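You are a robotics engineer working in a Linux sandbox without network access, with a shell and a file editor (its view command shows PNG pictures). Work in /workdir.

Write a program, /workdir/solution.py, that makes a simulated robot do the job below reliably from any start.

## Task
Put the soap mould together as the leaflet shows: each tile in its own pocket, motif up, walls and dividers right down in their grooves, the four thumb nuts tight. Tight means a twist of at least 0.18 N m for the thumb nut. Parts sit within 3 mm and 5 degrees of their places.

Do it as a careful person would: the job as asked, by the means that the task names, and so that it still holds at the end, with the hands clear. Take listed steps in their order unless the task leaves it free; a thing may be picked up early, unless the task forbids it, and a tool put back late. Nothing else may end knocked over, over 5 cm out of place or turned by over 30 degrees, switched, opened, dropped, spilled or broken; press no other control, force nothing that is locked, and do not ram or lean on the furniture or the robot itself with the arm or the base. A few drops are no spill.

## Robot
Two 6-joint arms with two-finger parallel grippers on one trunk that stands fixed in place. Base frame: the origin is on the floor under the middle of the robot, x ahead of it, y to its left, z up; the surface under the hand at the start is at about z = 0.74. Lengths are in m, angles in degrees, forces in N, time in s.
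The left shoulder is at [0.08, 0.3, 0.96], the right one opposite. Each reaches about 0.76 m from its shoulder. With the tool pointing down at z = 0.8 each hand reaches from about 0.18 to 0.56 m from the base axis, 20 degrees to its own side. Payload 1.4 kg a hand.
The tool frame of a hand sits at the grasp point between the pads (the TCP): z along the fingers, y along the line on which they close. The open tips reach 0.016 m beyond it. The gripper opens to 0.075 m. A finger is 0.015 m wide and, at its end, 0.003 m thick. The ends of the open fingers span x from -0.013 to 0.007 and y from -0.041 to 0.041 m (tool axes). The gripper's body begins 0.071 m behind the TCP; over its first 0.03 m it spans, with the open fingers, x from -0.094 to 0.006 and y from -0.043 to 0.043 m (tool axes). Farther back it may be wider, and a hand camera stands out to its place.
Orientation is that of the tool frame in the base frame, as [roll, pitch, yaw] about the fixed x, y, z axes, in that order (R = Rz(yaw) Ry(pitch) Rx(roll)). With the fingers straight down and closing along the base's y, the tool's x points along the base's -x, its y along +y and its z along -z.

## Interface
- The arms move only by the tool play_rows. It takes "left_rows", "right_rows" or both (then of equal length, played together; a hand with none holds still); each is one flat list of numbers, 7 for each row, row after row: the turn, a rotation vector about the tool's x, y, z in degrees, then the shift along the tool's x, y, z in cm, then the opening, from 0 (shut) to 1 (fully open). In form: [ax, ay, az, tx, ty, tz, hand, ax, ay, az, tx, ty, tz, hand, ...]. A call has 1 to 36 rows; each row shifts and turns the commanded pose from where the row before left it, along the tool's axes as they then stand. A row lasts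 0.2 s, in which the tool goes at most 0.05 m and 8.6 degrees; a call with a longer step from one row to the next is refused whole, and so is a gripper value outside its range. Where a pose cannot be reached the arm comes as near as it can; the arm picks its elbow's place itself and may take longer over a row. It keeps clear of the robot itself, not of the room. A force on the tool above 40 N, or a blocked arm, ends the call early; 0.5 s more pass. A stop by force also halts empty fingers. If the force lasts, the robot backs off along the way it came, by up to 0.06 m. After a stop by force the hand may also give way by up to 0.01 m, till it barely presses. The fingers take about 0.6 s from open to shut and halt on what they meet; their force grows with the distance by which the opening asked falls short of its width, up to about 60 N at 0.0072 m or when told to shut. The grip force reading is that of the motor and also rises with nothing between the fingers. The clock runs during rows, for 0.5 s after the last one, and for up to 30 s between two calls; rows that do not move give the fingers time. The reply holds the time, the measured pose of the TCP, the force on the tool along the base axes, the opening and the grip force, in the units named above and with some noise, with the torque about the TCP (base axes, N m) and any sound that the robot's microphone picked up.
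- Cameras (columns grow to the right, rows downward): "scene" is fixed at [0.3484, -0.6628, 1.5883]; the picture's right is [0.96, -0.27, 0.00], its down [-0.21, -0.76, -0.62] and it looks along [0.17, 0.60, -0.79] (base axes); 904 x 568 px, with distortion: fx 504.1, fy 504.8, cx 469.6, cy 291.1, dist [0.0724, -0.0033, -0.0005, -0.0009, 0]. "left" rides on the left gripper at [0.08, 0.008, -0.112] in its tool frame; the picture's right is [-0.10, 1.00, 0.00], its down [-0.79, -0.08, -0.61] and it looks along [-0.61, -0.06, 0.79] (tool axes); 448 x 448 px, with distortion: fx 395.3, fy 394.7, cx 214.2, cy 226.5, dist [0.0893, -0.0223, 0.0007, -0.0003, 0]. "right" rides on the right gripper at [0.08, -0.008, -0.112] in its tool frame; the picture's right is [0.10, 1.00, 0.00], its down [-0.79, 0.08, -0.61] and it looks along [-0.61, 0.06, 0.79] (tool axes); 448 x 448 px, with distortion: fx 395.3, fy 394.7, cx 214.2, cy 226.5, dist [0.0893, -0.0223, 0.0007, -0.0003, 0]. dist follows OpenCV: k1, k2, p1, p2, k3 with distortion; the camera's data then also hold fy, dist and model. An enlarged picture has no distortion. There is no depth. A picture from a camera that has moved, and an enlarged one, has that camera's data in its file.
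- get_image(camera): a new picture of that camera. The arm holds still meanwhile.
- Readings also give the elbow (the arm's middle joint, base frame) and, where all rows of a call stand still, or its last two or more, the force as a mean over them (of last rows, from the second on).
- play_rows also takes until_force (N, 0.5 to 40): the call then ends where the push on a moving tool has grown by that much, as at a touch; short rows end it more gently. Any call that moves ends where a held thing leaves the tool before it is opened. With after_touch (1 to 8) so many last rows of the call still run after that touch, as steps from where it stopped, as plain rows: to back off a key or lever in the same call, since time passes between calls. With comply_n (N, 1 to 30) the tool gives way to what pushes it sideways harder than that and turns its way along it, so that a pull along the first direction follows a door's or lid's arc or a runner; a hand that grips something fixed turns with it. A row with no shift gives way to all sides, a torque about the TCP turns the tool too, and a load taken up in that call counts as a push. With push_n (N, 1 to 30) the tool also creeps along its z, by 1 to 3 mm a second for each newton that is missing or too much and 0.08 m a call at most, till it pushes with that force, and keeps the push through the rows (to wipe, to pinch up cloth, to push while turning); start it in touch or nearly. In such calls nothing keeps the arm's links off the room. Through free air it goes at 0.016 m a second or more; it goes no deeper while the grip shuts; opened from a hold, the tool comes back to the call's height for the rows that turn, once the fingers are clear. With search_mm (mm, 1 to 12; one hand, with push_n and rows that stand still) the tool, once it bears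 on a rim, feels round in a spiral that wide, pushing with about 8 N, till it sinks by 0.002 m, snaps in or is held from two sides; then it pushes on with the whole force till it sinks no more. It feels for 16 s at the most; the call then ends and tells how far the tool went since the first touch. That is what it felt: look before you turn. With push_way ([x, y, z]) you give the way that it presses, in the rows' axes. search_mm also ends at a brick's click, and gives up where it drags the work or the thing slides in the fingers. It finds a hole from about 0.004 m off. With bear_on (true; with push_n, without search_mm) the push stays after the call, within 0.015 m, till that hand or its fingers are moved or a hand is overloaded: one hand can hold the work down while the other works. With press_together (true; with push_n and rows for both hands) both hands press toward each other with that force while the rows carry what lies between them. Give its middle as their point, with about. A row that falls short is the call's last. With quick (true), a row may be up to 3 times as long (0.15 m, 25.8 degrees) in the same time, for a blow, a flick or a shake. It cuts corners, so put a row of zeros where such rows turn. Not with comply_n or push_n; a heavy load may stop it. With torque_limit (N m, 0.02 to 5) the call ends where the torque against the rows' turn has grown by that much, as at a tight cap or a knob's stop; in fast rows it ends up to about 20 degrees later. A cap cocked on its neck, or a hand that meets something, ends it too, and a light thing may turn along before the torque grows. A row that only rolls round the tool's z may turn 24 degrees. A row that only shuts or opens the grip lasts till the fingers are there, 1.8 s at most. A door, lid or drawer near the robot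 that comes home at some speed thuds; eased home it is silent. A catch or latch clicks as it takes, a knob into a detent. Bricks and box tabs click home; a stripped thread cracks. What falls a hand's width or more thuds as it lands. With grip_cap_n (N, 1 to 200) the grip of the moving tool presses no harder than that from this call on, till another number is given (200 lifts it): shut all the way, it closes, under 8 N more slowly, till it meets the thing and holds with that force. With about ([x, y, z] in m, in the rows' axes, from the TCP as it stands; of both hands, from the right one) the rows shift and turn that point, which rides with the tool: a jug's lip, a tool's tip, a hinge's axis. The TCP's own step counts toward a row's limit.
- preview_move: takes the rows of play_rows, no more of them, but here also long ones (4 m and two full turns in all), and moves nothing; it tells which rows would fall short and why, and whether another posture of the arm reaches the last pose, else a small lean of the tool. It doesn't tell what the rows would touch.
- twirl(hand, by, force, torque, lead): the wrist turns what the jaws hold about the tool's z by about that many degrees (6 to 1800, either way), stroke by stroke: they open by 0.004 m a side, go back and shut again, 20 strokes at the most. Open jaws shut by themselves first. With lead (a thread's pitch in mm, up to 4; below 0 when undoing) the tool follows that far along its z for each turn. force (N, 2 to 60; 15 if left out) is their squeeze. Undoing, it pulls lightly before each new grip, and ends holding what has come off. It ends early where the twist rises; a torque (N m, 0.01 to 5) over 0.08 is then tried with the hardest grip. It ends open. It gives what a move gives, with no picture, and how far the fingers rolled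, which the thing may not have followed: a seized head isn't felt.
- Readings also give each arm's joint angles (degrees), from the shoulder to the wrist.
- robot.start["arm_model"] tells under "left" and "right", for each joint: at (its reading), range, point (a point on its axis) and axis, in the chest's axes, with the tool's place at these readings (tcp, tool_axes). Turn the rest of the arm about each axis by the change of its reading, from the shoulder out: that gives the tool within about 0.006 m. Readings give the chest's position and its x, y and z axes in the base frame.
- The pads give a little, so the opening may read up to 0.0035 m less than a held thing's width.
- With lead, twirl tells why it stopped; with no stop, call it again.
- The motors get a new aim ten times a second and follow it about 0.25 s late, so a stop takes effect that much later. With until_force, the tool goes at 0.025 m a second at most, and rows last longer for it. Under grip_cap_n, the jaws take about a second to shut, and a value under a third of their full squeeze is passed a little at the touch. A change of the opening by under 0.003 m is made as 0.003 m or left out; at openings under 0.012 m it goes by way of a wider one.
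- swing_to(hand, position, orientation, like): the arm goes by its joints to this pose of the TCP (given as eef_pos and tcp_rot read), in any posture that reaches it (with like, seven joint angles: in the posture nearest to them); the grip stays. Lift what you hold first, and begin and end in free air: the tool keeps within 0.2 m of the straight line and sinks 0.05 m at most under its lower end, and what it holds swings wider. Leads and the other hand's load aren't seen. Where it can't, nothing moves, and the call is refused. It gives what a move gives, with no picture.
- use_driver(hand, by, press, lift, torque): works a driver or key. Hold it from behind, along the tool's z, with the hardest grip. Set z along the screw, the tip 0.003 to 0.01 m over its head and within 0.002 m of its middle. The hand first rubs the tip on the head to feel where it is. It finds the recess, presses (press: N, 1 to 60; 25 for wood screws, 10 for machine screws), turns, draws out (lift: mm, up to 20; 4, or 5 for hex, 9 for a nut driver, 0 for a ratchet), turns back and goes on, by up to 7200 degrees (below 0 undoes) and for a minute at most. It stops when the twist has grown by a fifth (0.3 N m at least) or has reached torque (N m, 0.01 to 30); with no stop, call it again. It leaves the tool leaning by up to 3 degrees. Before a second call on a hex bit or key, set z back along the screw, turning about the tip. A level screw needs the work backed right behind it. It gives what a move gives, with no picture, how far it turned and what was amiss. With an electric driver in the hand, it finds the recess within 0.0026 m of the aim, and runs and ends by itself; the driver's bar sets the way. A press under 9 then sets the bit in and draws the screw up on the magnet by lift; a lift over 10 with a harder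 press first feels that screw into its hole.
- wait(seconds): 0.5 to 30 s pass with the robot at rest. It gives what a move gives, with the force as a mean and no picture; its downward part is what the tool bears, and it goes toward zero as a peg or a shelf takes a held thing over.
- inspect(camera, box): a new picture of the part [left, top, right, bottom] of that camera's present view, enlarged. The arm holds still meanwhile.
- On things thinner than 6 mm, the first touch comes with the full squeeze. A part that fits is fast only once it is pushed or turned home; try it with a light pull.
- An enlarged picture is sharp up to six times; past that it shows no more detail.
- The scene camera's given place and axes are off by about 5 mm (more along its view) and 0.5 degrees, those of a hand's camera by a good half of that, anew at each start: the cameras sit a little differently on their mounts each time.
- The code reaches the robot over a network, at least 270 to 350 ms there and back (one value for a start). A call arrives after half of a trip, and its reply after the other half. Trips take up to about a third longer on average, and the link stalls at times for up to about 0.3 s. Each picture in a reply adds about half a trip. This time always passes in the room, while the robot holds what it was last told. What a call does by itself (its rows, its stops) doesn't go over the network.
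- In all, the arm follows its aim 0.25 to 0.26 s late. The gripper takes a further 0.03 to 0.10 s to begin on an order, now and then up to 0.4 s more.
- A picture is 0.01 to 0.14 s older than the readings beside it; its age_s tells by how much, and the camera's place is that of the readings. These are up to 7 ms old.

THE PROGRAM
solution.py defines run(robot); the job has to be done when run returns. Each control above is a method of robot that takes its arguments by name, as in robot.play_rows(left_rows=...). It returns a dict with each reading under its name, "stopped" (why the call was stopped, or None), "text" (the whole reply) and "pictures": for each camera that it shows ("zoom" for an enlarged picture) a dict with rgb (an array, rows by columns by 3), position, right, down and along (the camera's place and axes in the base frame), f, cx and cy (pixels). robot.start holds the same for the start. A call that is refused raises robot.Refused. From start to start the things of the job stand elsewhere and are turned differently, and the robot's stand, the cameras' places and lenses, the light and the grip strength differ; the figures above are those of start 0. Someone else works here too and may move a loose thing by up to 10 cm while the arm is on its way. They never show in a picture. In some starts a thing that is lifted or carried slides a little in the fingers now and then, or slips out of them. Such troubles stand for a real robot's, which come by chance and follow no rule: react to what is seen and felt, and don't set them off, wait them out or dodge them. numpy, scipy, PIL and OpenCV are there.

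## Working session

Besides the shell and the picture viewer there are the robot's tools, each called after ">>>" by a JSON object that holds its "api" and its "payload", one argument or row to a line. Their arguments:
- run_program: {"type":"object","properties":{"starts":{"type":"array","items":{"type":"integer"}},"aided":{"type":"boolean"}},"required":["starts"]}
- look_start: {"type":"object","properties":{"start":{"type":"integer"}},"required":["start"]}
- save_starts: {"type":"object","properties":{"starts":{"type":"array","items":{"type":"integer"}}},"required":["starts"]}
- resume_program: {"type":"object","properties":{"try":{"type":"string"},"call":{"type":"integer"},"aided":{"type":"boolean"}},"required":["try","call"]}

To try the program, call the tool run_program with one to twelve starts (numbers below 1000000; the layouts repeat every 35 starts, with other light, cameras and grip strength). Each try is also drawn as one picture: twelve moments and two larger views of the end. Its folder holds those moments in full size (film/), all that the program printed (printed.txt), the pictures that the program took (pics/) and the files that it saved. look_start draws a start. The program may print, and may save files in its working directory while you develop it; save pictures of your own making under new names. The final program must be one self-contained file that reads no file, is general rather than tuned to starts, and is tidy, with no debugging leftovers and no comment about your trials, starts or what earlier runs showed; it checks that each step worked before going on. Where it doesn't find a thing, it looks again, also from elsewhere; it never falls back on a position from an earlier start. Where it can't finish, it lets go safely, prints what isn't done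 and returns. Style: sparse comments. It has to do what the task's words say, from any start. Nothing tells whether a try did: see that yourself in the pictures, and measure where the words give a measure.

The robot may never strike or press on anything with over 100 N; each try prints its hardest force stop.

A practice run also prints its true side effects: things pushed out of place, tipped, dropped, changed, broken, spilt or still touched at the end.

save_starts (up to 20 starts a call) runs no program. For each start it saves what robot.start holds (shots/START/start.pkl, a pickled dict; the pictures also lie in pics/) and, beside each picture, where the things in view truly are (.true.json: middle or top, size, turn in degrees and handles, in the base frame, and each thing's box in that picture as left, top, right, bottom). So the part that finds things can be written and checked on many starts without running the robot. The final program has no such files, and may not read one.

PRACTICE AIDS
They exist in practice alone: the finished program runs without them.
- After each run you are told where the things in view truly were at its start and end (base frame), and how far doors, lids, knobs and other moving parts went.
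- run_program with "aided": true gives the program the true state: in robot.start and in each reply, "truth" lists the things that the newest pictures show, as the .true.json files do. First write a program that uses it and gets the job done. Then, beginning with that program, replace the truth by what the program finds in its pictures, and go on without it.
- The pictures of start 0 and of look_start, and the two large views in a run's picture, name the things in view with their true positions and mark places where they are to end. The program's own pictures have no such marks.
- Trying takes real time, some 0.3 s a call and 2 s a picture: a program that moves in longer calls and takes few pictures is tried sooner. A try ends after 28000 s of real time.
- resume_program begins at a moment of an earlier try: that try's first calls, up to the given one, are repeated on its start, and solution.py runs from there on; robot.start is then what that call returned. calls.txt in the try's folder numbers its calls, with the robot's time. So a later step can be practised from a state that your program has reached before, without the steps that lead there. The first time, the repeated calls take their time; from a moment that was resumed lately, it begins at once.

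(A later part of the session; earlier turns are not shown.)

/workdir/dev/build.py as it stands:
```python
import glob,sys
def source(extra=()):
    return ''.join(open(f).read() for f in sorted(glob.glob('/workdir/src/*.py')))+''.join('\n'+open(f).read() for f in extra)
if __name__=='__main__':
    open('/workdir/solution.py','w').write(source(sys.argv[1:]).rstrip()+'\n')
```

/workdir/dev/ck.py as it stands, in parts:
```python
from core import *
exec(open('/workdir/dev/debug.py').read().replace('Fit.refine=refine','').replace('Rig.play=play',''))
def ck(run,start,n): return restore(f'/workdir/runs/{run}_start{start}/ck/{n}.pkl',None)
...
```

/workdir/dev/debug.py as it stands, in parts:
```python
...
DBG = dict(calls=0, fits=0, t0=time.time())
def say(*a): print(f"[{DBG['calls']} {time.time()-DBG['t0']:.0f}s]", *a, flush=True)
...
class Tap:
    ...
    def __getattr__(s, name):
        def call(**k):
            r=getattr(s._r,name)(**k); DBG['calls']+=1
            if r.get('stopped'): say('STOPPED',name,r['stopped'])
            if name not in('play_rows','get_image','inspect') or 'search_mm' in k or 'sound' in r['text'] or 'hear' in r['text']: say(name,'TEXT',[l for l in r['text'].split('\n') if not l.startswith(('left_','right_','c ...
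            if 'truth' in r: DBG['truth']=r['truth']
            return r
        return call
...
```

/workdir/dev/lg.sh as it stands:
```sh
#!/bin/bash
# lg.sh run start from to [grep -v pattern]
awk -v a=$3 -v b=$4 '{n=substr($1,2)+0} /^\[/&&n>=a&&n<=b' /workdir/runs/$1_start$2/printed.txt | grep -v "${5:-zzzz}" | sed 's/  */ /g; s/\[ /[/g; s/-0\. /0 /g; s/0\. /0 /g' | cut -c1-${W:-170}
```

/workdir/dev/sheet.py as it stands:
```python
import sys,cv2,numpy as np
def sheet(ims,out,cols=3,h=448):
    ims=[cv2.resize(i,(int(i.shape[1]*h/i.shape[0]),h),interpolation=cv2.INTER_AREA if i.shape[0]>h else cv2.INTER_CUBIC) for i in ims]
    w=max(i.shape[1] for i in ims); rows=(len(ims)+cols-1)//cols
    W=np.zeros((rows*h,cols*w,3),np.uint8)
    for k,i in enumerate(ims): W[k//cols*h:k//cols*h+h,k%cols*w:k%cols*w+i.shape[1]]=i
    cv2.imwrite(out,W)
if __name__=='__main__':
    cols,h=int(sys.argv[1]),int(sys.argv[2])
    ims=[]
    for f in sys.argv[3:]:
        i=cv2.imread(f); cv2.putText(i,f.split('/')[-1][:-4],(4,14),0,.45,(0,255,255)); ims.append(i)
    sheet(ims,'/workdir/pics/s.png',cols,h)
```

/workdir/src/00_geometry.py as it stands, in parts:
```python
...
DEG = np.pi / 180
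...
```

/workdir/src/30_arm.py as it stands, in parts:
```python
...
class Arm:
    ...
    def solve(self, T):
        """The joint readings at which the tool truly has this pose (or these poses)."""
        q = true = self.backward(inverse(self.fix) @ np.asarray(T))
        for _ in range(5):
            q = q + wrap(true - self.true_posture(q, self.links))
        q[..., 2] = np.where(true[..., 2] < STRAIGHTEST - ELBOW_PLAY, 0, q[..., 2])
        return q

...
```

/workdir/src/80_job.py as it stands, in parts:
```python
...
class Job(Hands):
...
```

```bash
cd /workdir && dev/lg.sh 031 8 365 490 ' fit ' | cut -c1-100;  dev/lg.sh 031 24 435 500 | cut -c1-150
```

```text
[374 662s] > place left slot long wall (0.000,0.084,0.020,180)
[381 692s] misfit [-3.2 1. 84.2 -0.2 -0.4 0.6] xy 3.3 z 83.3..85.1
[384 698s] misfit [-3.2 0.9 84.1 -0.2 -0.4 0.6] xy 3.3 z 83.3..84.9
[387 703s] misfit [-3.2 0.9 84. -0.2 -0.4 0.6] xy 3.3 z 83.2..84.8
[390 709s] misfit [-3.2 0.9 84. -0.2 -0.3 0.6] xy 3.3 z 83.3..84.8
[393 715s] misfit [-3.2 0.9 84. -0.2 -0.4 0.6] xy 3.3 z 83.2..84.8
[396 720s] misfit [-3.3 0.9 83.9 -0.2 -0.3 0.6] xy 3.4 z 83.2..84.6
[399 726s] misfit [-3.3 0.8 83.8 -0.2 -0.3 0.6] xy 3.4 z 83.1..84.6
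[402 732s] misfit [-3.3 0.7 83.7 -0.1 -0.3 0.6] xy 3.4 z 83.1..84.3
[408 742s] misfit [-3.3 0.6 83.7 -0.1 -0.2 0.6] xy 3.4 z 83.3..84.1
[411 747s] misfit [-3.3 0.5 83.7 -0.1 -0.2 0.7] xy 3.4 z 83.3..84.2
[414 752s] misfit [-3.2 0.5 83.7 -0.1 -0.2 0.7] xy 3.3 z 83.2..84.1
[417 756s] misfit [-3.2 0.6 83.6 -0.1 -0.2 0.6] xy 3.3 z 83.2..84.0
[420 761s] misfit [-3.2 0.6 83.5 -0.1 -0.2 0.6] xy 3.3 z 83.1..84.0
[423 765s] misfit [-3.2 0.6 83.6 -0.1 -0.2 0.6] xy 3.3 z 83.1..84.0
[423 765s] !! in place the long wall does not go in
[423 765s] > recover
[426 770s] > place left slot long wall (0.000,0.084,0.020,180)
[434 797s] misfit [-0.1 -0.2 83.6 0.2 -0.1 0.1] xy 0.5 z 83.3..83.9
[437 802s] misfit [0 -0.3 83.6 0.2 -0.1 0 ] xy 0.4 z 83.3..83.9
[440 806s] misfit [0 -0.5 83.7 0.2 -0.1 0.1] xy 0.7 z 83.4..83.9
[443 811s] misfit [0.1 -0.5 83.7 0.3 -0.1 0.1] xy 0.7 z 83.5..84.0
[446 816s] misfit [0.1 -0.6 83.9 0.3 -0.1 0.1] xy 0.8 z 83.7..84.2
[449 820s] misfit [0.1 -0.7 84. 0.3 -0.1 0.1] xy 0.9 z 83.8..84.2
[452 825s] misfit [0.2 -0.7 84.1 0.3 -0.1 0.1] xy 0.9 z 83.9..84.3
[455 830s] misfit [0.2 -0.8 84.3 0.3 0 0.1] xy 1.0 z 84.2..84.5
[458 834s] misfit [0.3 -0.9 84.4 0.4 -0.1 0.1] xy 1.1 z 84.3..84.6
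[461 838s] misfit [0.4 -0.9 84.5 0.4 0 0.1] xy 1.1 z 84.4..84.7
[464 842s] misfit [0.4 -0.9 84.5 0.4 -0.1 0.1] xy 1.0 z 84.3..84.7
[467 847s] misfit [0.4 -0.9 84.6 0.4 -0.1 0.1] xy 1.0 z 84.4..84.8
[470 853s] misfit [0.5 -0.9 84.7 0.4 0 0.1] xy 1.1 z 84.6..84.9
[470 853s] !! in place the long wall does not go in
[470 853s] > recover
[473 857s] > place left slot long wall (0.000,0.084,0.020,180)
[481 876s] misfit [-0.8 0.8 80.3 0.4 0.4 0.1] xy 0.9 z 79.3..81.4
[484 884s] misfit [-1. -0.2 63.6 0 -0.2 -0.2] xy 1.1 z 63.2..63.9
[487 895s] misfit [-1.5 0.7 0.1 -0.1 0.3 -0.3] xy 1.6 z -0.4..0.7
[437 1000s] fit watch 0.77/1015 end wall 0.71/162 [0.3 0 -0.5 -0.1 -0.1 0 ]|base 0.80/201 [0.4 0 0 0 0 -0.1] [-0.5 0.1 -0.9 0.1 0 -0.1] [-0.2 0.4 0 0.
[437 1000s] misfit [-0.1 0.4 0.3 0.2 -0.1 0 ] xy 0.4 z 0.1..0.4
[441 1009s] fit watch 0.78/1099 base 0.82/212 [0.2 -0.2 0 0 0 0 ] [-0.1 0.1 1.6 -0.3 0.1 -0.1] [0 0.1 0 0 0.1 0 ]
[441 1009s] misfit [-0.4 0.8 -0.1 -0.2 0 0.1] xy 0.9 z -0.1..0.0
[441 1009s] > pick left long divider(0.465,0.300,0.746,-119) cost 0.1 lean 0 tilt 10 at 2 open 23
[444 1016s] fit sight 0.77/492 rack 0.65/125 [-0.2 -0.7 0 0 0 0.8]|nut 0.00/0 [0 0 0 0 0 0.]|nut 0.71/42 [0.7 -1. 0 0 0 0 ] [0.1 0.2 1.7 0 0.1 0 ]
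[449 1021s] > place left slot long divider (0.000,0.000,0.020,180)
[453 1037s] fit watch 0.77/1690 long divider 0.81/289 [-1. -0.1 -0.5 -0.1 0.1 -0.1]|base 0.58/216 [0.4 -0.1 0 0 0 -0.1] [0.8 0.6 1.3 0.2 0.3 0.1] [-0.
[456 1042s] fit watch 0.76/1693 long divider 0.80/294 [0 0 -0.3 0 -0.1 0 ]|base 0.65/217 [-0.4 0.1 0 0 0 0 ] [-0.1 -0.3 0.7 -0.1 -0.1 0.1] [-0.1 0.2 0
[456 1042s] misfit [0.3 0.2 56.9 0 -0.2 -0.4] xy 0.8 z 56.6..57.2
[459 1048s] fit watch 0.76/1660 long divider 0.76/283 [-0.1 -0.1 0.3 -0.2 0.2 -0.2]|base 0.69/237 [0.1 0 0 0 0 -0.1] [0.1 0.3 -0.5 0 0.1 0 ] [0.1 -0.1
[459 1048s] misfit [-1.2 -0.8 45.7 -0.6 0.2 -0.1] xy 1.2 z 45.4..46.0
[462 1057s] fit watch 0.72/1422 long divider 0.66/195 [-1.6 0 0.7 0 1.6 0.2]|base 0.62/159 [-0.4 0 0 0 0 0.1] [-0.3 -0.2 -0.9 -0.1 0.2 0.1] [0 -0.2 0.
[462 1057s] misfit [-2.2 -1.1 1.6 0 1.6 -0.1] xy 2.3 z -0.7..4.0
[463 1070s] play left 16 pos [419.53 3.05 809.91] off [0.75 -2.34 -0.46] [-0.9 0 -0.2] F [-1.3, 0.8, 6.8] w 4.0
[465 1074s] fit watch 0.72/1412 long divider 0.67/195 [-0.4 0 -0.1 0.1 0.6 0 ]|base 0.60/157 [0.4 -0.7 0 0 0 -0.2] [0.3 0.2 -0.6 0 -0.1 0 ] [-0.2 -0.5
[465 1074s] misfit [-2.7 -1.4 1.6 0.2 1.5 0.1] xy 2.7 z -0.7..3.9
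[466 1088s] play left 16 pos [419.33 3.8 810.22] off [1.22 -1.02 -0.33] [-0.1 -0.4 0.3] F [-2.5, 3.2, 7.5] w 4.0
[468 1092s] fit watch 0.71/1435 long divider 0.65/228 [-0.9 0 0.2 0 1.2 0 ]|base 0.56/157 [-0.3 0 0 0 0 0 ] [-0.3 -0.2 -0.1 0 -0.1 0 ] [0 0.1 0.2 0 0.
[468 1092s] misfit [-2.7 -1.3 1.7 -0.3 1.4 0.2] xy 2.7 z -0.4..3.7
[469 1107s] play left 16 pos [419.6 4.21 810.44] off [1.52 -0.81 -0.05] [-0.3 -0.5 -0.2] F [2.3, -3.4, 9.8] w 4.0
[471 1112s] fit watch 0.71/1431 long divider 0.66/228 [-0.9 0.1 0 0 1.1 0 ]|base 0.58/154 [-0.4 0.2 0 0 0 0 ] [-0.2 -0.1 0.1 0 0 0 ] [0.1 0.2 0 0 0 0 
[471 1112s] misfit [-2.7 -1.4 1.6 -0.4 1.5 -0.2] xy 2.7 z -0.6..3.8
[472 1125s] play left 16 pos [419.71 4.29 810.29] off [1.31 -1.04 -0.19] [0 -0.1 -0.2] F [1.9, -3.0, 10.0] w 4.0
[474 1129s] fit watch 0.71/1380 long divider 0.69/196 [-1.2 0 0 0 1.5 0.1]|base 0.55/149 [-0.2 0 0 0 0 0 ] [-0.2 0 -0.1 0 -0.1 0 ] [0.1 0 0.1 0 0 -0.1
[474 1129s] misfit [-2.8 -1.3 1.6 0 1.6 -0.1] xy 2.8 z -0.7..3.9
[475 1141s] play left 16 pos [418.48 4.31 810.38] off [0.17 -1.2 -0.16] [-0.4 -0.1 -0.2] F [-0.9, 0.8, 8.8] w 4.0
[477 1145s] fit watch 0.70/1406 long divider 0.68/215 [-0.7 0 0.1 0 0.9 0 ]|base 0.54/147 [0.2 -0.5 0 0 0 -0.1] [0.2 0.5 -0.1 0 -0.1 0 ] [0.1 -0.3 -0.
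[477 1145s] misfit [-2. -1.2 1.6 -0.1 1.4 -0.1] xy 2.0 z -0.5..3.7
[477 1145s] !! in place the long divider does not go home
[477 1145s] > recover
[478 1155s] > place left slot long divider (0.000,0.000,0.020,180)
[483 1168s] fit watch 0.75/1767 long divider 0.80/274 [0.9 0.1 -1.5 0 -1.5 -0.1]|base 0.54/251 [0.9 -0.3 0 0 0 0 ] [1.4 0.8 1.3 0.4 0.4 0 ] [-0.2 -0.9
[486 1173s] fit watch 0.74/1740 long divider 0.81/274 [0 0 0.1 0 0 0 ]|base 0.47/218 [-0.9 0.3 0 0 0 0.1] [-0.7 -0.7 0 0 0.1 0.1] [-0.1 0.5 0.6 0 0.1 
[486 1173s] fit watch 0.74/1735 long divider 0.81/274 [0.1 0 0.1 0 0 0 ]|base 0.48/217 [-1.1 0.4 0 0 0 0.2] [-0.6 -0.6 0 0 0.1 0.1] [-0.1 0.5 0.7 0 0.
[486 1173s] > lose base(0.418,0.001,0.740,-87)
[486 1173s] !! in place the base is not where it should be
[486 1173s] > recover
[487 1176s] > search
[494 1197s] found base(0.420,0.004,0.740,-87) yellow(0.458,0.006,0.755,3) orange(0.381,0.002,0.755,-177) pink(0.455,0.063,0.755,-177) teal(0.461,-0.05
[494 1197s] > place left slot long divider (0.000,0.000,0.020,180)
[499 1221s] fit watch 0.74/1618 long divider 0.72/289 [0.3 0 0.4 -0.2 -0.1 0.3]|base 0.45/190 [1.2 -2.1 0 0 0 0 ] [1.2 0.2 1.1 0.3 0.3 0.1] [-1. 0 -0.
[499 1221s] fit watch 0.74/1622 long divider 0.73/285 [0.3 0 0.4 -0.2 -0.1 0.3]|base 0.46/194 [1.4 -2.3 0 0 0 -0.1] [1.1 0 1.1 0.3 0.3 0.1] [-1. -0.1 
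[499 1221s] > lose base(0.420,0.004,0.740,-87)
[499 1221s] !! in place the base is not where it should be
[499 1221s] > recover
[500 1224s] > search
```

```bash
cd /workdir && python dev/sheet.py 1 448 runs/031_start24/fits/0471_watch.jpg runs/031_start8/fits/0384_watch.jpg
```

```text
(no output)
```

View /workdir/pics/s.png

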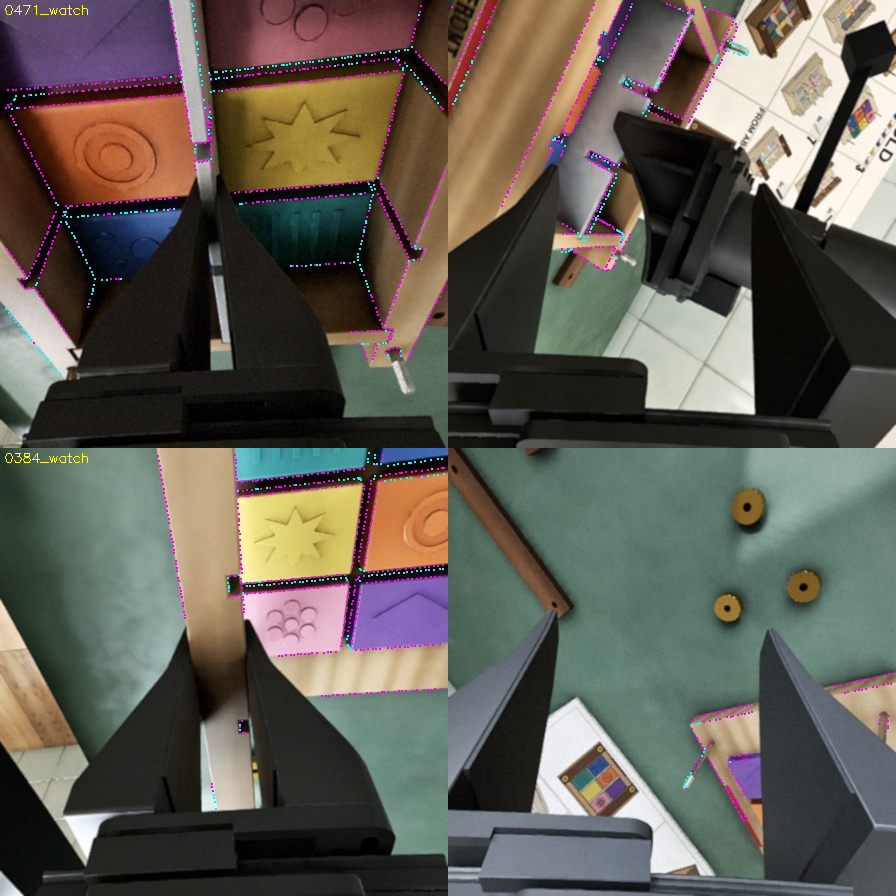

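```bash
cd /workdir && python - <<'E'
import cv2,glob,numpy as np
a=cv2.imread('runs/031_start24/pics/471_right.png'); b=cv2.imread('runs/031_start24/fits/0471_watch.jpg')[:,448:]
c=cv2.imread('runs/031_start24/pics/470_left.png')
z=lambda i:cv2.resize(i[:290,40:320],None,fx=2.2,fy=2.2,interpolation=cv2.INTER_CUBIC)
cv2.imwrite('pics/s.png',np.hstack([z(a),z(b)]))
E
python - <<'E'
s=open('/workdir/dev/debug.py').read()
a="""            if name not in('play_rows','get_image','inspect') or 'search_mm' in k or 'sound' in r['text'] or 'hear' in r['text']: say(name,'TEXT',[l for l in r['text'].split('\\n') if not l.startswith(('left_','right_','chest','truth'))][:4])
"""
assert a in s
s=s.replace(a,"""            if name=='play_rows':
                L=[l for l in r['text'].split('\\n') if l.strip() and not l.startswith(('left_','right_','chest','truth','t:'))]
                key=''.join(c for c in ' '.join(L) if not c.isdigit() and c not in '.-')
                DBG.setdefault('texts',{}); DBG['texts'][key]=DBG['texts'].get(key,0)+1
                if DBG['texts'][key]<=2 or any(w in key for w in('short','sound','thud','clear')): say('TEXT',L)
""")
open('/workdir/dev/debug.py','w').write(s)
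E
cat > dev/o.py <<'E'
DBG['quiet']=('watch',)
_m=Job.misfit
def m(self,*a):
    for arm in self.rig.arms: say(arm.name,arm.q/DEG,arm.read[:3,3])
    raise Stop
Job.misfit=m
_sw=Job.swing
def sw(self,arm,T,opening=None):
    g=arm.solve(T) if np.ndim(T)==2 else T; _sw(self,arm,T,opening); say('swing',arm.name,g/DEG,(arm.q-g)/DEG)
Job.swing=sw
E
python dev/build.py dev/debug.py dev/main.py dev/o.py
```

```text
[ WARN:0@0.009] global loadsave.cpp:275 findDecoder imread_('runs/031_start24/pics/471_right.png'): can't open/read file: check file path/integrity
[ WARN:0@0.011] global loadsave.cpp:275 findDecoder imread_('runs/031_start24/pics/470_left.png'): can't open/read file: check file path/integrity
Traceback (most recent call last):
  File "<stdin>", line 5, in <module>
  File "<stdin>", line 4, in <lambda>
TypeError: 'NoneType' object is not subscriptable
```

View /workdir/pics/s.png

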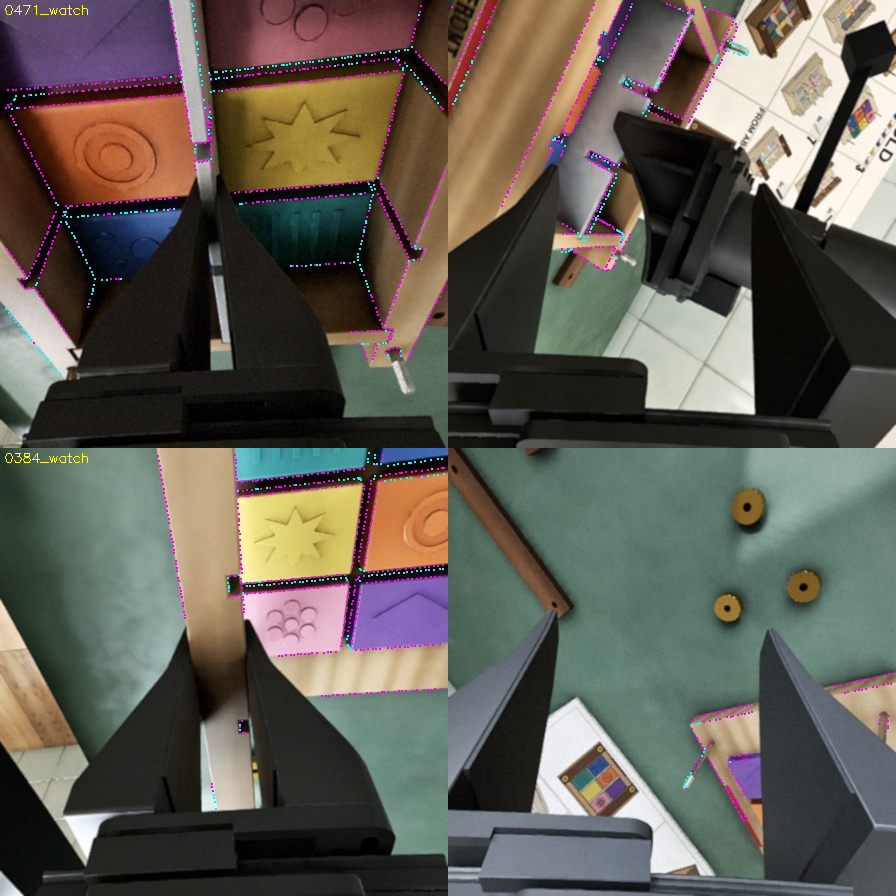

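>>> {"api": "resume_program", "payload": {
  "try": "031_start8",
  "call": 374
}}

```text
start 8: the program ran to its end; ended at 722 s after 8 calls; force stops 0; side effects: sm side1 is still touched; picture: runs/035_start8/film.png
truly, at the start (base frame, m): mould base middle [0.46, -0.046, 0.786], turned 86.0 degrees; pink motif tile middle [0.362, -0.429, 0.747], turned 37.0 degrees; yellow motif tile middle [0.249, -0.471, 0.747], turned -48.0 degrees; teal motif tile middle [0.505, -0.305, 0.747], turned -113.0 degrees; purple motif tile middle [0.283, -0.293, 0.747], turned 81.0 degrees; orange motif tile middle [0.268, -0.58, 0.747], turned -95.0 degrees; blue motif tile middle [0.265, -0.371, 0.747], turned -103.0 degrees; long wall middle [0.217, 0.178, 0.765], turned -93.0 degrees; end wall middle [0.445, 0.224, 0.765], turned 88.0 degrees; cross divider middle [0.538, 0.235, 0.771], turned -81.0 degrees; clamp bar middle [0.474, -0.552, 0.745], turned 76.0 degrees; long wall middle [0.277, 0.18, 0.765], turned 83.0 degrees; end wall middle [0.382, 0.256, 0.765], turned -74.0 degrees; cross divider middle [0.578, 0.241, 0.771], turned -81.0 degrees; clamp bar middle [0.604, -0.425, 0.745], turned -87.0 degrees; long divider middle [0.499, 0.229, 0.771], turned -81.0 degrees
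truly, at the end (base frame, m): mould base middle [0.424, -0.018, 0.786], turned 86.0 degrees; pink motif tile middle [0.383, -0.072, 0.762], turned 87.0 degrees; yellow motif tile middle [0.386, -0.016, 0.762], turned -94.0 degrees; teal motif tile middle [0.389, 0.042, 0.762], turned -94.0 degrees; purple motif tile middle [0.459, -0.077, 0.762], turned -94.0 degrees; orange motif tile middle [0.463, -0.02, 0.762], turned -94.0 degrees; blue motif tile middle [0.467, 0.038, 0.762], turned 86.0 degrees; long wall middle [0.217, 0.178, 0.765], turned -93.0 degrees; cross divider middle [0.538, 0.235, 0.771], turned -81.0 degrees; clamp bar middle [0.474, -0.552, 0.745], turned 76.0 degrees; long wall middle [0.337, -0.012, 0.864], turned -94.0 degrees; end wall middle [0.382, 0.256, 0.765], turned -74.0 degrees; cross divider middle [0.578, 0.241, 0.771], turned -81.0 degrees; clamp bar middle [0.604, -0.425, 0.745], turned -87.0 degrees; long divider middle [0.499, 0.229, 0.771], turned -81.0 degrees; thumb nut middle [0.336, 0.188, 0.747], turned 160.0 degrees
 0.16]
[377 482s] TEXT ["right joints allow a turn about the tool's z of: [110.0, -140.0]"]
[377 482s] swing right [ -5.66  -0.05 137.28  43.3   25.78  13.74] [-0.44 -0.15 -0.28  1.3   0.22 -1.34]
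[382 491s] left [ 54.1  41.5  68.8  66.3  90.1 -43.2] [ 0.34 -0.03  0.89]
[382 491s] right [ -6.1  -0.2 136.9  44.7  26.   12.4] [ 0.26 -0.17  0.95]
[382 491s] stop
[382 491s] END 6 done; MB 132 cpu 2
                                                                                                                                                                                                                                                                                                                                                                                                                                                                                                                                                                                                                                                                                                                                                                                                                                                                                                                                                                                                                                                                                                                                                                                                                                                                                                                                                                                                                                                                                                                                                                                                                                                                                                                                                                                                                                                                                                                                                                                                                                                                                                                                                                                    .
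```

```bash
cd /workdir && W=400 dev/lg.sh 035 8 0 999
```

```text
[374 465s] resumed /workdir/runs/031_start8/ck/374.pkl
[374 465s] > recover
[375 468s] TEXT ["left joints allow a turn about the tool's z of: [230.0, -10.0]"]
[375 468s] > place left slot long wall (0.000,0.084,0.020,180)
[376 478s] TEXT ["left joints allow a turn about the tool's z of: [70.0, -170.0]"]
[376 478s] swing left [53.32 41.55 67.73 67.36 89.52 -43.76] [0.18 0.75 -1.03 0.04 0.18 0.16]
[377 482s] TEXT ["right joints allow a turn about the tool's z of: [110.0, -140.0]"]
[377 482s] swing right [-5.66 -0.05 137.28 43.3 25.78 13.74] [-0.44 -0.15 -0.28 1.3 0.22 -1.34]
[382 491s] left [54.1 41.5 68.8 66.3 90.1 -43.2] [0.34 -0.03 0.89]
[382 491s] right [-6.1 -0.2 136.9 44.7 26. 12.4] [0.26 -0.17 0.95]
[382 491s] stop
[382 491s] END 6 done; MB 132 cpu 2
```

```bash
cd /workdir && wc -l src/*.py dev/*.py
```

```text
   129 src/00_geometry.py
   185 src/10_shapes.py
   251 src/20_vision.py
   262 src/30_arm.py
   492 src/40_plan.py
   223 src/50_find.py
   285 src/60_job.py
   240 src/70_hands.py
   222 src/80_job.py
     5 dev/build.py
    21 dev/c1.py
    56 dev/c10.py
    19 dev/c11.py
    12 dev/c12.py
    16 dev/c13.py
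    19 dev/c14.py
    26 dev/c15.py
    14 dev/c16.py
    37 dev/c2.py
    25 dev/c3.py
    26 dev/c4.py
    24 dev/c5.py
    12 dev/c6.py
    29 dev/c7.py
     7 dev/c8.py
    12 dev/c9.py
     4 dev/ck.py
    24 dev/core.py
    14 dev/d1.py
    86 dev/debug.py
    31 dev/e1.py
    32 dev/e2.py
    44 dev/e3.py
    13 dev/e4.py
    35 dev/e5.py
    22 dev/e6.py
     4 dev/ed.py
    32 dev/f1.py
    60 dev/f2.py
    22 dev/g1.py
    50 dev/g2.py
    57 dev/g3.py
    85 dev/geofit.py
    24 dev/h1.py
    10 dev/h2.py
    21 dev/h3.py
    11 dev/h4.py
    11 dev/h5.py
    15 dev/h6.py
     9 dev/h7.py
    26 dev/k0.py
    11 dev/k1.py
    14 dev/k2.py
    29 dev/layouts.py
    89 dev/lib0.py
    25 dev/m2.py
    16 dev/m3.py
    45 dev/main.py
    48 dev/mock.py
    10 dev/o.py
    26 dev/p1.py
    12 dev/p2.py
    17 dev/p3.py
    12 dev/p4.py
    19 dev/s0.py
    13 dev/sheet.py
     9 dev/show.py
    20 dev/sum.py
    10 dev/sv.py
    30 dev/t1.py
    28 dev/t2.py
    19 dev/t3.py
    22 dev/t4.py
  3915 total
```

```bash
cd /workdir && cat src/00_geometry.py src/10_shapes.py
```

```text
"""Assembles the soap mould with two soft arms, guided by edge models fitted to the cameras' pictures."""
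import functools
import itertools
import math

import cv2
import numpy as np

MM = 0.001
DEG = np.pi / 180
TABLE = 0.74
UP = np.array([0.0, 0.0, 1.0])
RNG = np.random.default_rng(0)


# ---------------------------------------------------------------- poses

def turn(vector):
    return cv2.Rodrigues(np.asarray(vector, float))[0]


def rotvec(R):
    w = np.array([R[2, 1] - R[1, 2], R[0, 2] - R[2, 0], R[1, 0] - R[0, 1]]) / 2
    sine, cosine = np.linalg.norm(w), (np.trace(R) - 1) / 2
    if sine > 1e-6:
        return w / sine * np.arctan2(sine, cosine)
    return w if cosine > 0 else cv2.Rodrigues(np.ascontiguousarray(R))[0].ravel()


def pose(R=None, p=(0, 0, 0)):
    T = np.eye(4)
    if R is not None:
        T[:3, :3] = R
    T[:3, 3] = p
    return T


def shift(x=0.0, y=0.0, z=0.0):
    return pose(None, (x, y, z))


def raised(T, height):
    return shift(z=height) @ T


def flat(x, y, z, yaw):
    return pose(turn((0, 0, yaw)), (x, y, z))


inverse = np.linalg.inv


def apply(T, points):
    return np.asarray(points, float) @ T[:3, :3].T + T[:3, 3]


def from_twist(x):
    return pose(turn(x[3:]), x[:3])


def to_twist(T):
    return np.r_[T[:3, 3], rotvec(T[:3, :3])]


def about(point, vector):
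    R = turn(vector)
    return pose(R, point - R @ point)


def yaw_of(T):
    return np.arctan2(T[1, 0], T[0, 0])


def wrap(angle, period=2 * np.pi):
    return (angle + period / 2) % period - period / 2


def unit(v):
    return v / (np.linalg.norm(v, axis=-1, keepdims=True) + 1e-12)


def between(A, B, share):
    return pose(A[:3, :3] @ turn(share * rotvec(A[:3, :3].T @ B[:3, :3])), A[:3, 3] + share * (B[:3, 3] - A[:3, 3]))


def line(A, B, step, angle=6 * DEG):
    """Evenly spaced poses after A, up to B."""
    count = int(max(np.array(gap(A, B)) / (step, angle))) + 1
    return [between(A, B, (i + 1) / count) for i in range(count)]


def downward(yaw, tilt=0.0, p=(0, 0, 0)):
    """A tool that points down, its camera looking towards yaw; tilt swings the fingers that way."""
    return pose(turn((0, 0, yaw)) @ turn((0, -tilt, 0)) @ np.diag([-1.0, 1.0, -1.0]), p)


def gap(A, B):
    D = inverse(A) @ B
    return np.linalg.norm(D[:3, 3]), np.linalg.norm(rotvec(D[:3, :3]))


def spread(xyz, degrees):
    """Standard deviations of a pose, from millimetres and degrees."""
    return np.r_[np.ones(3) * xyz * MM, np.ones(3) * degrees * DEG]


def on_table(xy, degrees):
    return spread(np.r_[np.ones(2) * xy, 0], (0, 0, degrees))


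class Node:
    """A frame whose pose is given relative to a parent frame."""

    def __init__(self, T, parent=None):
        self.T, self.parent = T, parent

    @property
    def world(self):
        return self.T if self.parent is None else self.parent.world @ self.T

    def chain(self):
        return [self] + (self.parent.chain() if self.parent else [])

    def attach(self, parent):
        W = self.world
        self.parent = parent
        self.T = W if parent is None else inverse(parent.world) @ W


# ---------------------------------------------------------------- the parts' shapes (given in mm)

class Shape:
    """Boxes for hiding and collisions, and points along the edges for finding the part in pictures."""

    def __init__(self, size, boxes):
        self.size = np.array(size) * MM
        self.boxes = np.array(boxes, float).reshape(-1, 3, 2) * MM
        self.hull = np.c_[self.boxes[:, :, 0].min(0), self.boxes[:, :, 1].max(0)][None]
        self.points = np.zeros((0, 18))
        self.rods = []

    def add(self, p, tangent, n1, n2, w1, w2, weight, margin, step=0.5):
        rank = (np.arange(len(p)) - len(p) // 2) * 0.618034 % 1
        columns = (p * MM, tangent, n1, n2, w1 * MM, w2 * MM, weight, np.c_[margin] * MM, rank[:, None], step * MM)
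        rows = np.hstack([np.broadcast_to(c, (len(p), np.shape(c)[-1] if np.ndim(c) else 1)) for c in columns])
        self.points = np.vstack([self.points, rows])

    def edge(self, a, b, n1, n2, w1, w2, weight=1.0):
        a, b = np.array(a, float), np.array(b, float)
        length = np.linalg.norm(b - a)
        step = 0.5 if length < 60 else 1.0
        s = np.arange(step / 2, length, step)
        self.add(a + s[:, None] * unit(b - a), unit(b - a), n1, n2, w1, w2, weight, np.minimum(s, length - s), step)

    def prism(self, outline, low, high, axes=np.eye(3), hollow=False, lower=0.6):
        """The outline runs anticlockwise round a solid; a hollow is cut down from a face at height high."""
        outline = np.array(outline, float)[::-1 if hollow else 1]
        sides = np.roll(outline, -1, 0) - outline
        lengths = np.linalg.norm(sides, axis=1)
        normals = unit(np.c_[sides[:, 1], -sides[:, 0], 0 * lengths]) @ axes
        width, up = np.ptp(outline, axis=0).min(), axes[2]
        for i, a in enumerate(outline):
            b = a + sides[i]
            at = lambda c, h: np.r_[c, h] @ axes
            self.edge(at(a, high), at(b, high), up, normals[i], width, high - low)
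            self.edge(at(a, low), at(b, low), up if hollow else -up, normals[i], width, high - low, lower)
            if np.cross(normals[i - 1], normals[i]) @ np.cross(axes[0], axes[1]) > 0:
                self.edge(at(a, low), at(a, high), normals[i - 1], normals[i], lengths[i - 1], lengths[i], 0.8)
        return self

    def ring(self, x, y, z, radius, side=0, weight=1.0, face=UP):
        a = np.arange(0, 2 * np.pi, 0.4 / radius)
        out = np.c_[np.cos(a), np.sin(a), 0 * a]
        self.add((x, y, z) + radius * out, np.cross(UP, out), face, out * side if side else face, 99, 99, weight, 99 + a, 0.4)
        return self

    def rod(self, x, y, radius, low, high):
        self.rods.append(np.array([x, y, radius, low, high]) * MM)
        return self

    def samples(self, eye):
        rows = [self.points]
        for x, y, radius, low, high in self.rods:
            z = np.arange(low, high, 0.5 * MM)
            away = np.array([x, y, 0]) - eye * (1, 1, 0)
            for side in unit(np.cross(UP, away)) * [[1], [-1]]:
                row = np.tile(np.r_[(x, y, 0) + radius * side, UP, side, side, 1, 1, 0.7, 1, 0, 0.5 * MM], (len(z), 1))
                row[:, 2], row[:, 16] = z, np.arange(len(z)) * 0.618034 % 1
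                rows.append(row)
        return np.vstack(rows)


def rectangle(width, depth, x=0.0, y=0.0):
    return [(x + i * width / 2, y + j * depth / 2) for i, j in ((-1, -1), (1, -1), (1, 1), (-1, 1))]


def notched(length, low, high, notches):
    """A rectangle's outline with notches (middle, width, depth) in its upper side, and the rectangles that fill it."""
    outline, fill, right = [(-length / 2, low), (length / 2, low), (length / 2, high)], [], length / 2
    for middle, width, depth in sorted(notches, reverse=True):
        a, b = middle + width / 2, middle - width / 2
        outline += [(a, high), (a, high - depth), (b, high - depth), (b, high)]
        fill += [(a, right, low, high), (b, a, low, high - depth)]
        right = b
    return outline + [(-length / 2, high)], fill + [(-length / 2, right, low, high)]


def block(x, y, z):
    return Shape((x, y, z), [(-x / 2, x / 2, -y / 2, y / 2, 0, z)]).prism(rectangle(x, y), 0, z)


def wall(length, thickness, grooves):
    outline, fill = notched(length, -thickness / 2, thickness / 2, grooves)
    return Shape((length, thickness, 50), [f + (0, 50) for f in fill]).prism(outline, 0, 50)


def divider(length, slots, from_above):
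    outline, fill = notched(length, 0 if from_above else -50, 50 if from_above else 0, [(s, 6.4, 25) for s in slots])
    boxes = [(a, b, -2.5, 2.5) + ((c, d) if from_above else (-d, -c)) for a, b, c, d in fill]
    axes = np.array([[1, 0, 0], [0, 0, 1 if from_above else -1], [0, 1, 0]], float)
    return Shape((length, 5, 50), boxes).prism(outline, -2.5, 2.5, axes, lower=1.0)


FEET, PLATE, POCKET_DEPTH, STUD_TOP = 3.6, 20, 5.4, 91
RACK_SLOTS = (-0.04, 0, 0.04)
STUDS = [(x, y) for y in (83.5, -83.5) for x in (-104, 104)]
POCKETS = {'pink': (-57, 38.5), 'yellow': (0, 38.5), 'teal': (57, 38.5),
           'purple': (-57, -38.5), 'orange': (0, -38.5), 'blue': (57, -38.5)}


def base_shape():
    floor = PLATE - POCKET_DEPTH
    boxes = [(-130, 130, -100, 100, 0, floor)]
    boxes += [(a, b, -100, 100, floor, PLATE) for a, b in ((-130, -82.8), (-31.2, -25.8), (25.8, 31.2), (82.8, 130))]
    boxes += [(-130, 130, a, b, floor, PLATE) for a, b in ((-100, -74.3), (-2.7, 2.7), (74.3, 100))]
    boxes += [(x - 2.5, x + 2.5, y - 2.5, y + 2.5, PLATE, STUD_TOP - 1) for x, y in STUDS]
    shape = Shape((260, 200, PLATE), boxes).prism(rectangle(260, 200), FEET, PLATE, lower=0.6)
    for x, y in POCKETS.values():
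        shape.prism(rectangle(51.6, 71.6, x, y), floor, PLATE, hollow=True, lower=0.3)
    for x, y in STUDS:
        shape.rod(x, y, 2.9, PLATE + 2, STUD_TOP - 1.5).ring(x, y, STUD_TOP, 2.0, weight=0.4)
    for a, b in (((-45, -100), (-45, -93.8)), ((-45, -93.8), (45, -93.8)), ((45, -93.8), (45, -100))):
        shape.edge((*a, PLATE), (*b, PLATE), UP, UP, 99, 99)
    return shape


def rack_shape():
    outline, fill = notched(110, 0, 20, [(y / MM, 6.4, 14) for y in RACK_SLOTS])
    axes = np.array([[0, 1, 0], [0, 0, 1], [1, 0, 0]], float)
    return Shape((120, 110, 20), [(-60, 60) + f for f in fill]).prism(outline, -60, 60, axes, lower=1.0)


def nut_shape():
    discs = [(-r * c, r * c, -r * s, r * s, low, high) for r, low, high in ((12.1, 5.5, 15), (7, 0, 5.5))
             for c, s in ((0.97, 0.24), (0.83, 0.56), (0.56, 0.83), (0.24, 0.97))]
    shape = Shape((24, 24, 15), discs).ring(0, 0, 15, 11.8, side=1).ring(0, 0, 15, 3.25, weight=1.5)
    shape.ring(0, 0, 5.5, 12.1, side=1, weight=0.6, face=-UP).ring(0, 0, 0, 7, side=1, weight=0.5, face=-UP)
    return shape.rod(0, 0, 12.2, 6, 14).rod(0, 0, 7.1, 0.5, 5)


def open_fingers_shape():
    """The outline of the open fingers as a hand's camera sees it, in the tool's frame."""
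    outline = np.array([(6.4, 14.6, -29.6), (6.4, 11.4, -21.6), (6.4, 7.8, -13.6), (6.4, 6.2, -5.6), (6.4, 4.8, 2.4),
                        (6.4, 3.4, 10.4), (6.4, 2.7, 14.4), (6.4, 0, 14.4), (0.4, 0, 14.7), (-4.6, 0, 14.5),
                        (-8.6, 0, 10.2), (-13.6, 0, 4.9), (-21.6, 0, -5.6), (-31.6, 0, -21.8)]) + (0, 37.5, 0)
    shape, facing = Shape((0, 0, 0), [0] * 6), np.array([0.6, 0, -0.8])
    for points in (outline, outline * (1, -1, 1)):
            shape.edge(a, b, facing, facing, 99, 99)
    shape.points[:, 15] = 1
    return shape


SHAPES = {
    'fingers': open_fingers_shape(),
    'base': base_shape(),
    'tile': block(70, 50, 14),
    'long wall': wall(244, 18, [(-89, 13.2, 5), (-28.5, 6.2, 4), (28.5, 6.2, 4), (89, 13.2, 5)])
    .ring(-104, 0, 50, 3.5).ring(104, 0, 50, 3.5),
    'end wall': wall(157, 12, [(0, 6.2, 4)]),
    'long divider': divider(172, (-28.5, 28.5), True),
    'cross divider': divider(155, (0,), False),
    'bar': block(196, 34, 10).ring(-83.5, 0, 10, 4.1).ring(83.5, 0, 10, 4.1),
    'nut': nut_shape(),
    'rack': rack_shape(),
    'deck': Shape((0, 0, 0), [(-200, 176, -465, 465, 50, 126), (-20, 120, 235, 365, 126, 330), (-20, 120, -365, -235, 126, 330)]),
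    'upper arm': Shape((0, 0, 0), [(-30, 70, -55, 55, -50, 310)]),
    'forearm': Shape((0, 0, 0), [(-85, 75, -60, 60, 215, 340), (-85, 10, -50, 50, 340, 550)]),
    'wrist': Shape((0, 0, 0), [(-85, 5, -50, 50, 470, 625), (-145, -85, -36, 36, 545, 620)]),
    'hand': Shape((0, 0, 0), [(-86, -2, -42, 42, -210, -100), (-97, 8, -55, 55, -100, -55), (0, 100, -22, 22, -142, -106)]),
    'finger': Shape((0, 0, 0), [(-13, 8, 0, 5, 7, 17), (-23, 8, 0, 7, -3, 7), (-35, 8, 0, 9, -13, -3), (-46, 8, 0, 13, -23, -13),
                                (-67, 8, 0, 20, -37, -23), (-97, 8, 0, 28, -55, -37)]),
}


class Thing(Node):
    def __init__(self, kind, T, name=None, parent=None):
        super().__init__(T, parent)
        self.kind, self.name, self.shape = kind, name or kind, SHAPES[kind]


DECK = Thing('deck', shift(z=TABLE))


def blocked(eye, points, boxes):
    """Which of the sight lines from the eye to the points pass through a box."""
    way = points - eye
    way = np.where(abs(way) < 1e-9, 1e-9, way)
    t = (boxes[None] - eye[None, None, :, None]) / way[:, None, :, None]
    enter = np.minimum(t[..., 0], t[..., 1]).max(2)
    leave = np.maximum(t[..., 0], t[..., 1]).min(2)
    return ((enter < leave) & (enter < 1) & (leave > 0)).any(1)
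```

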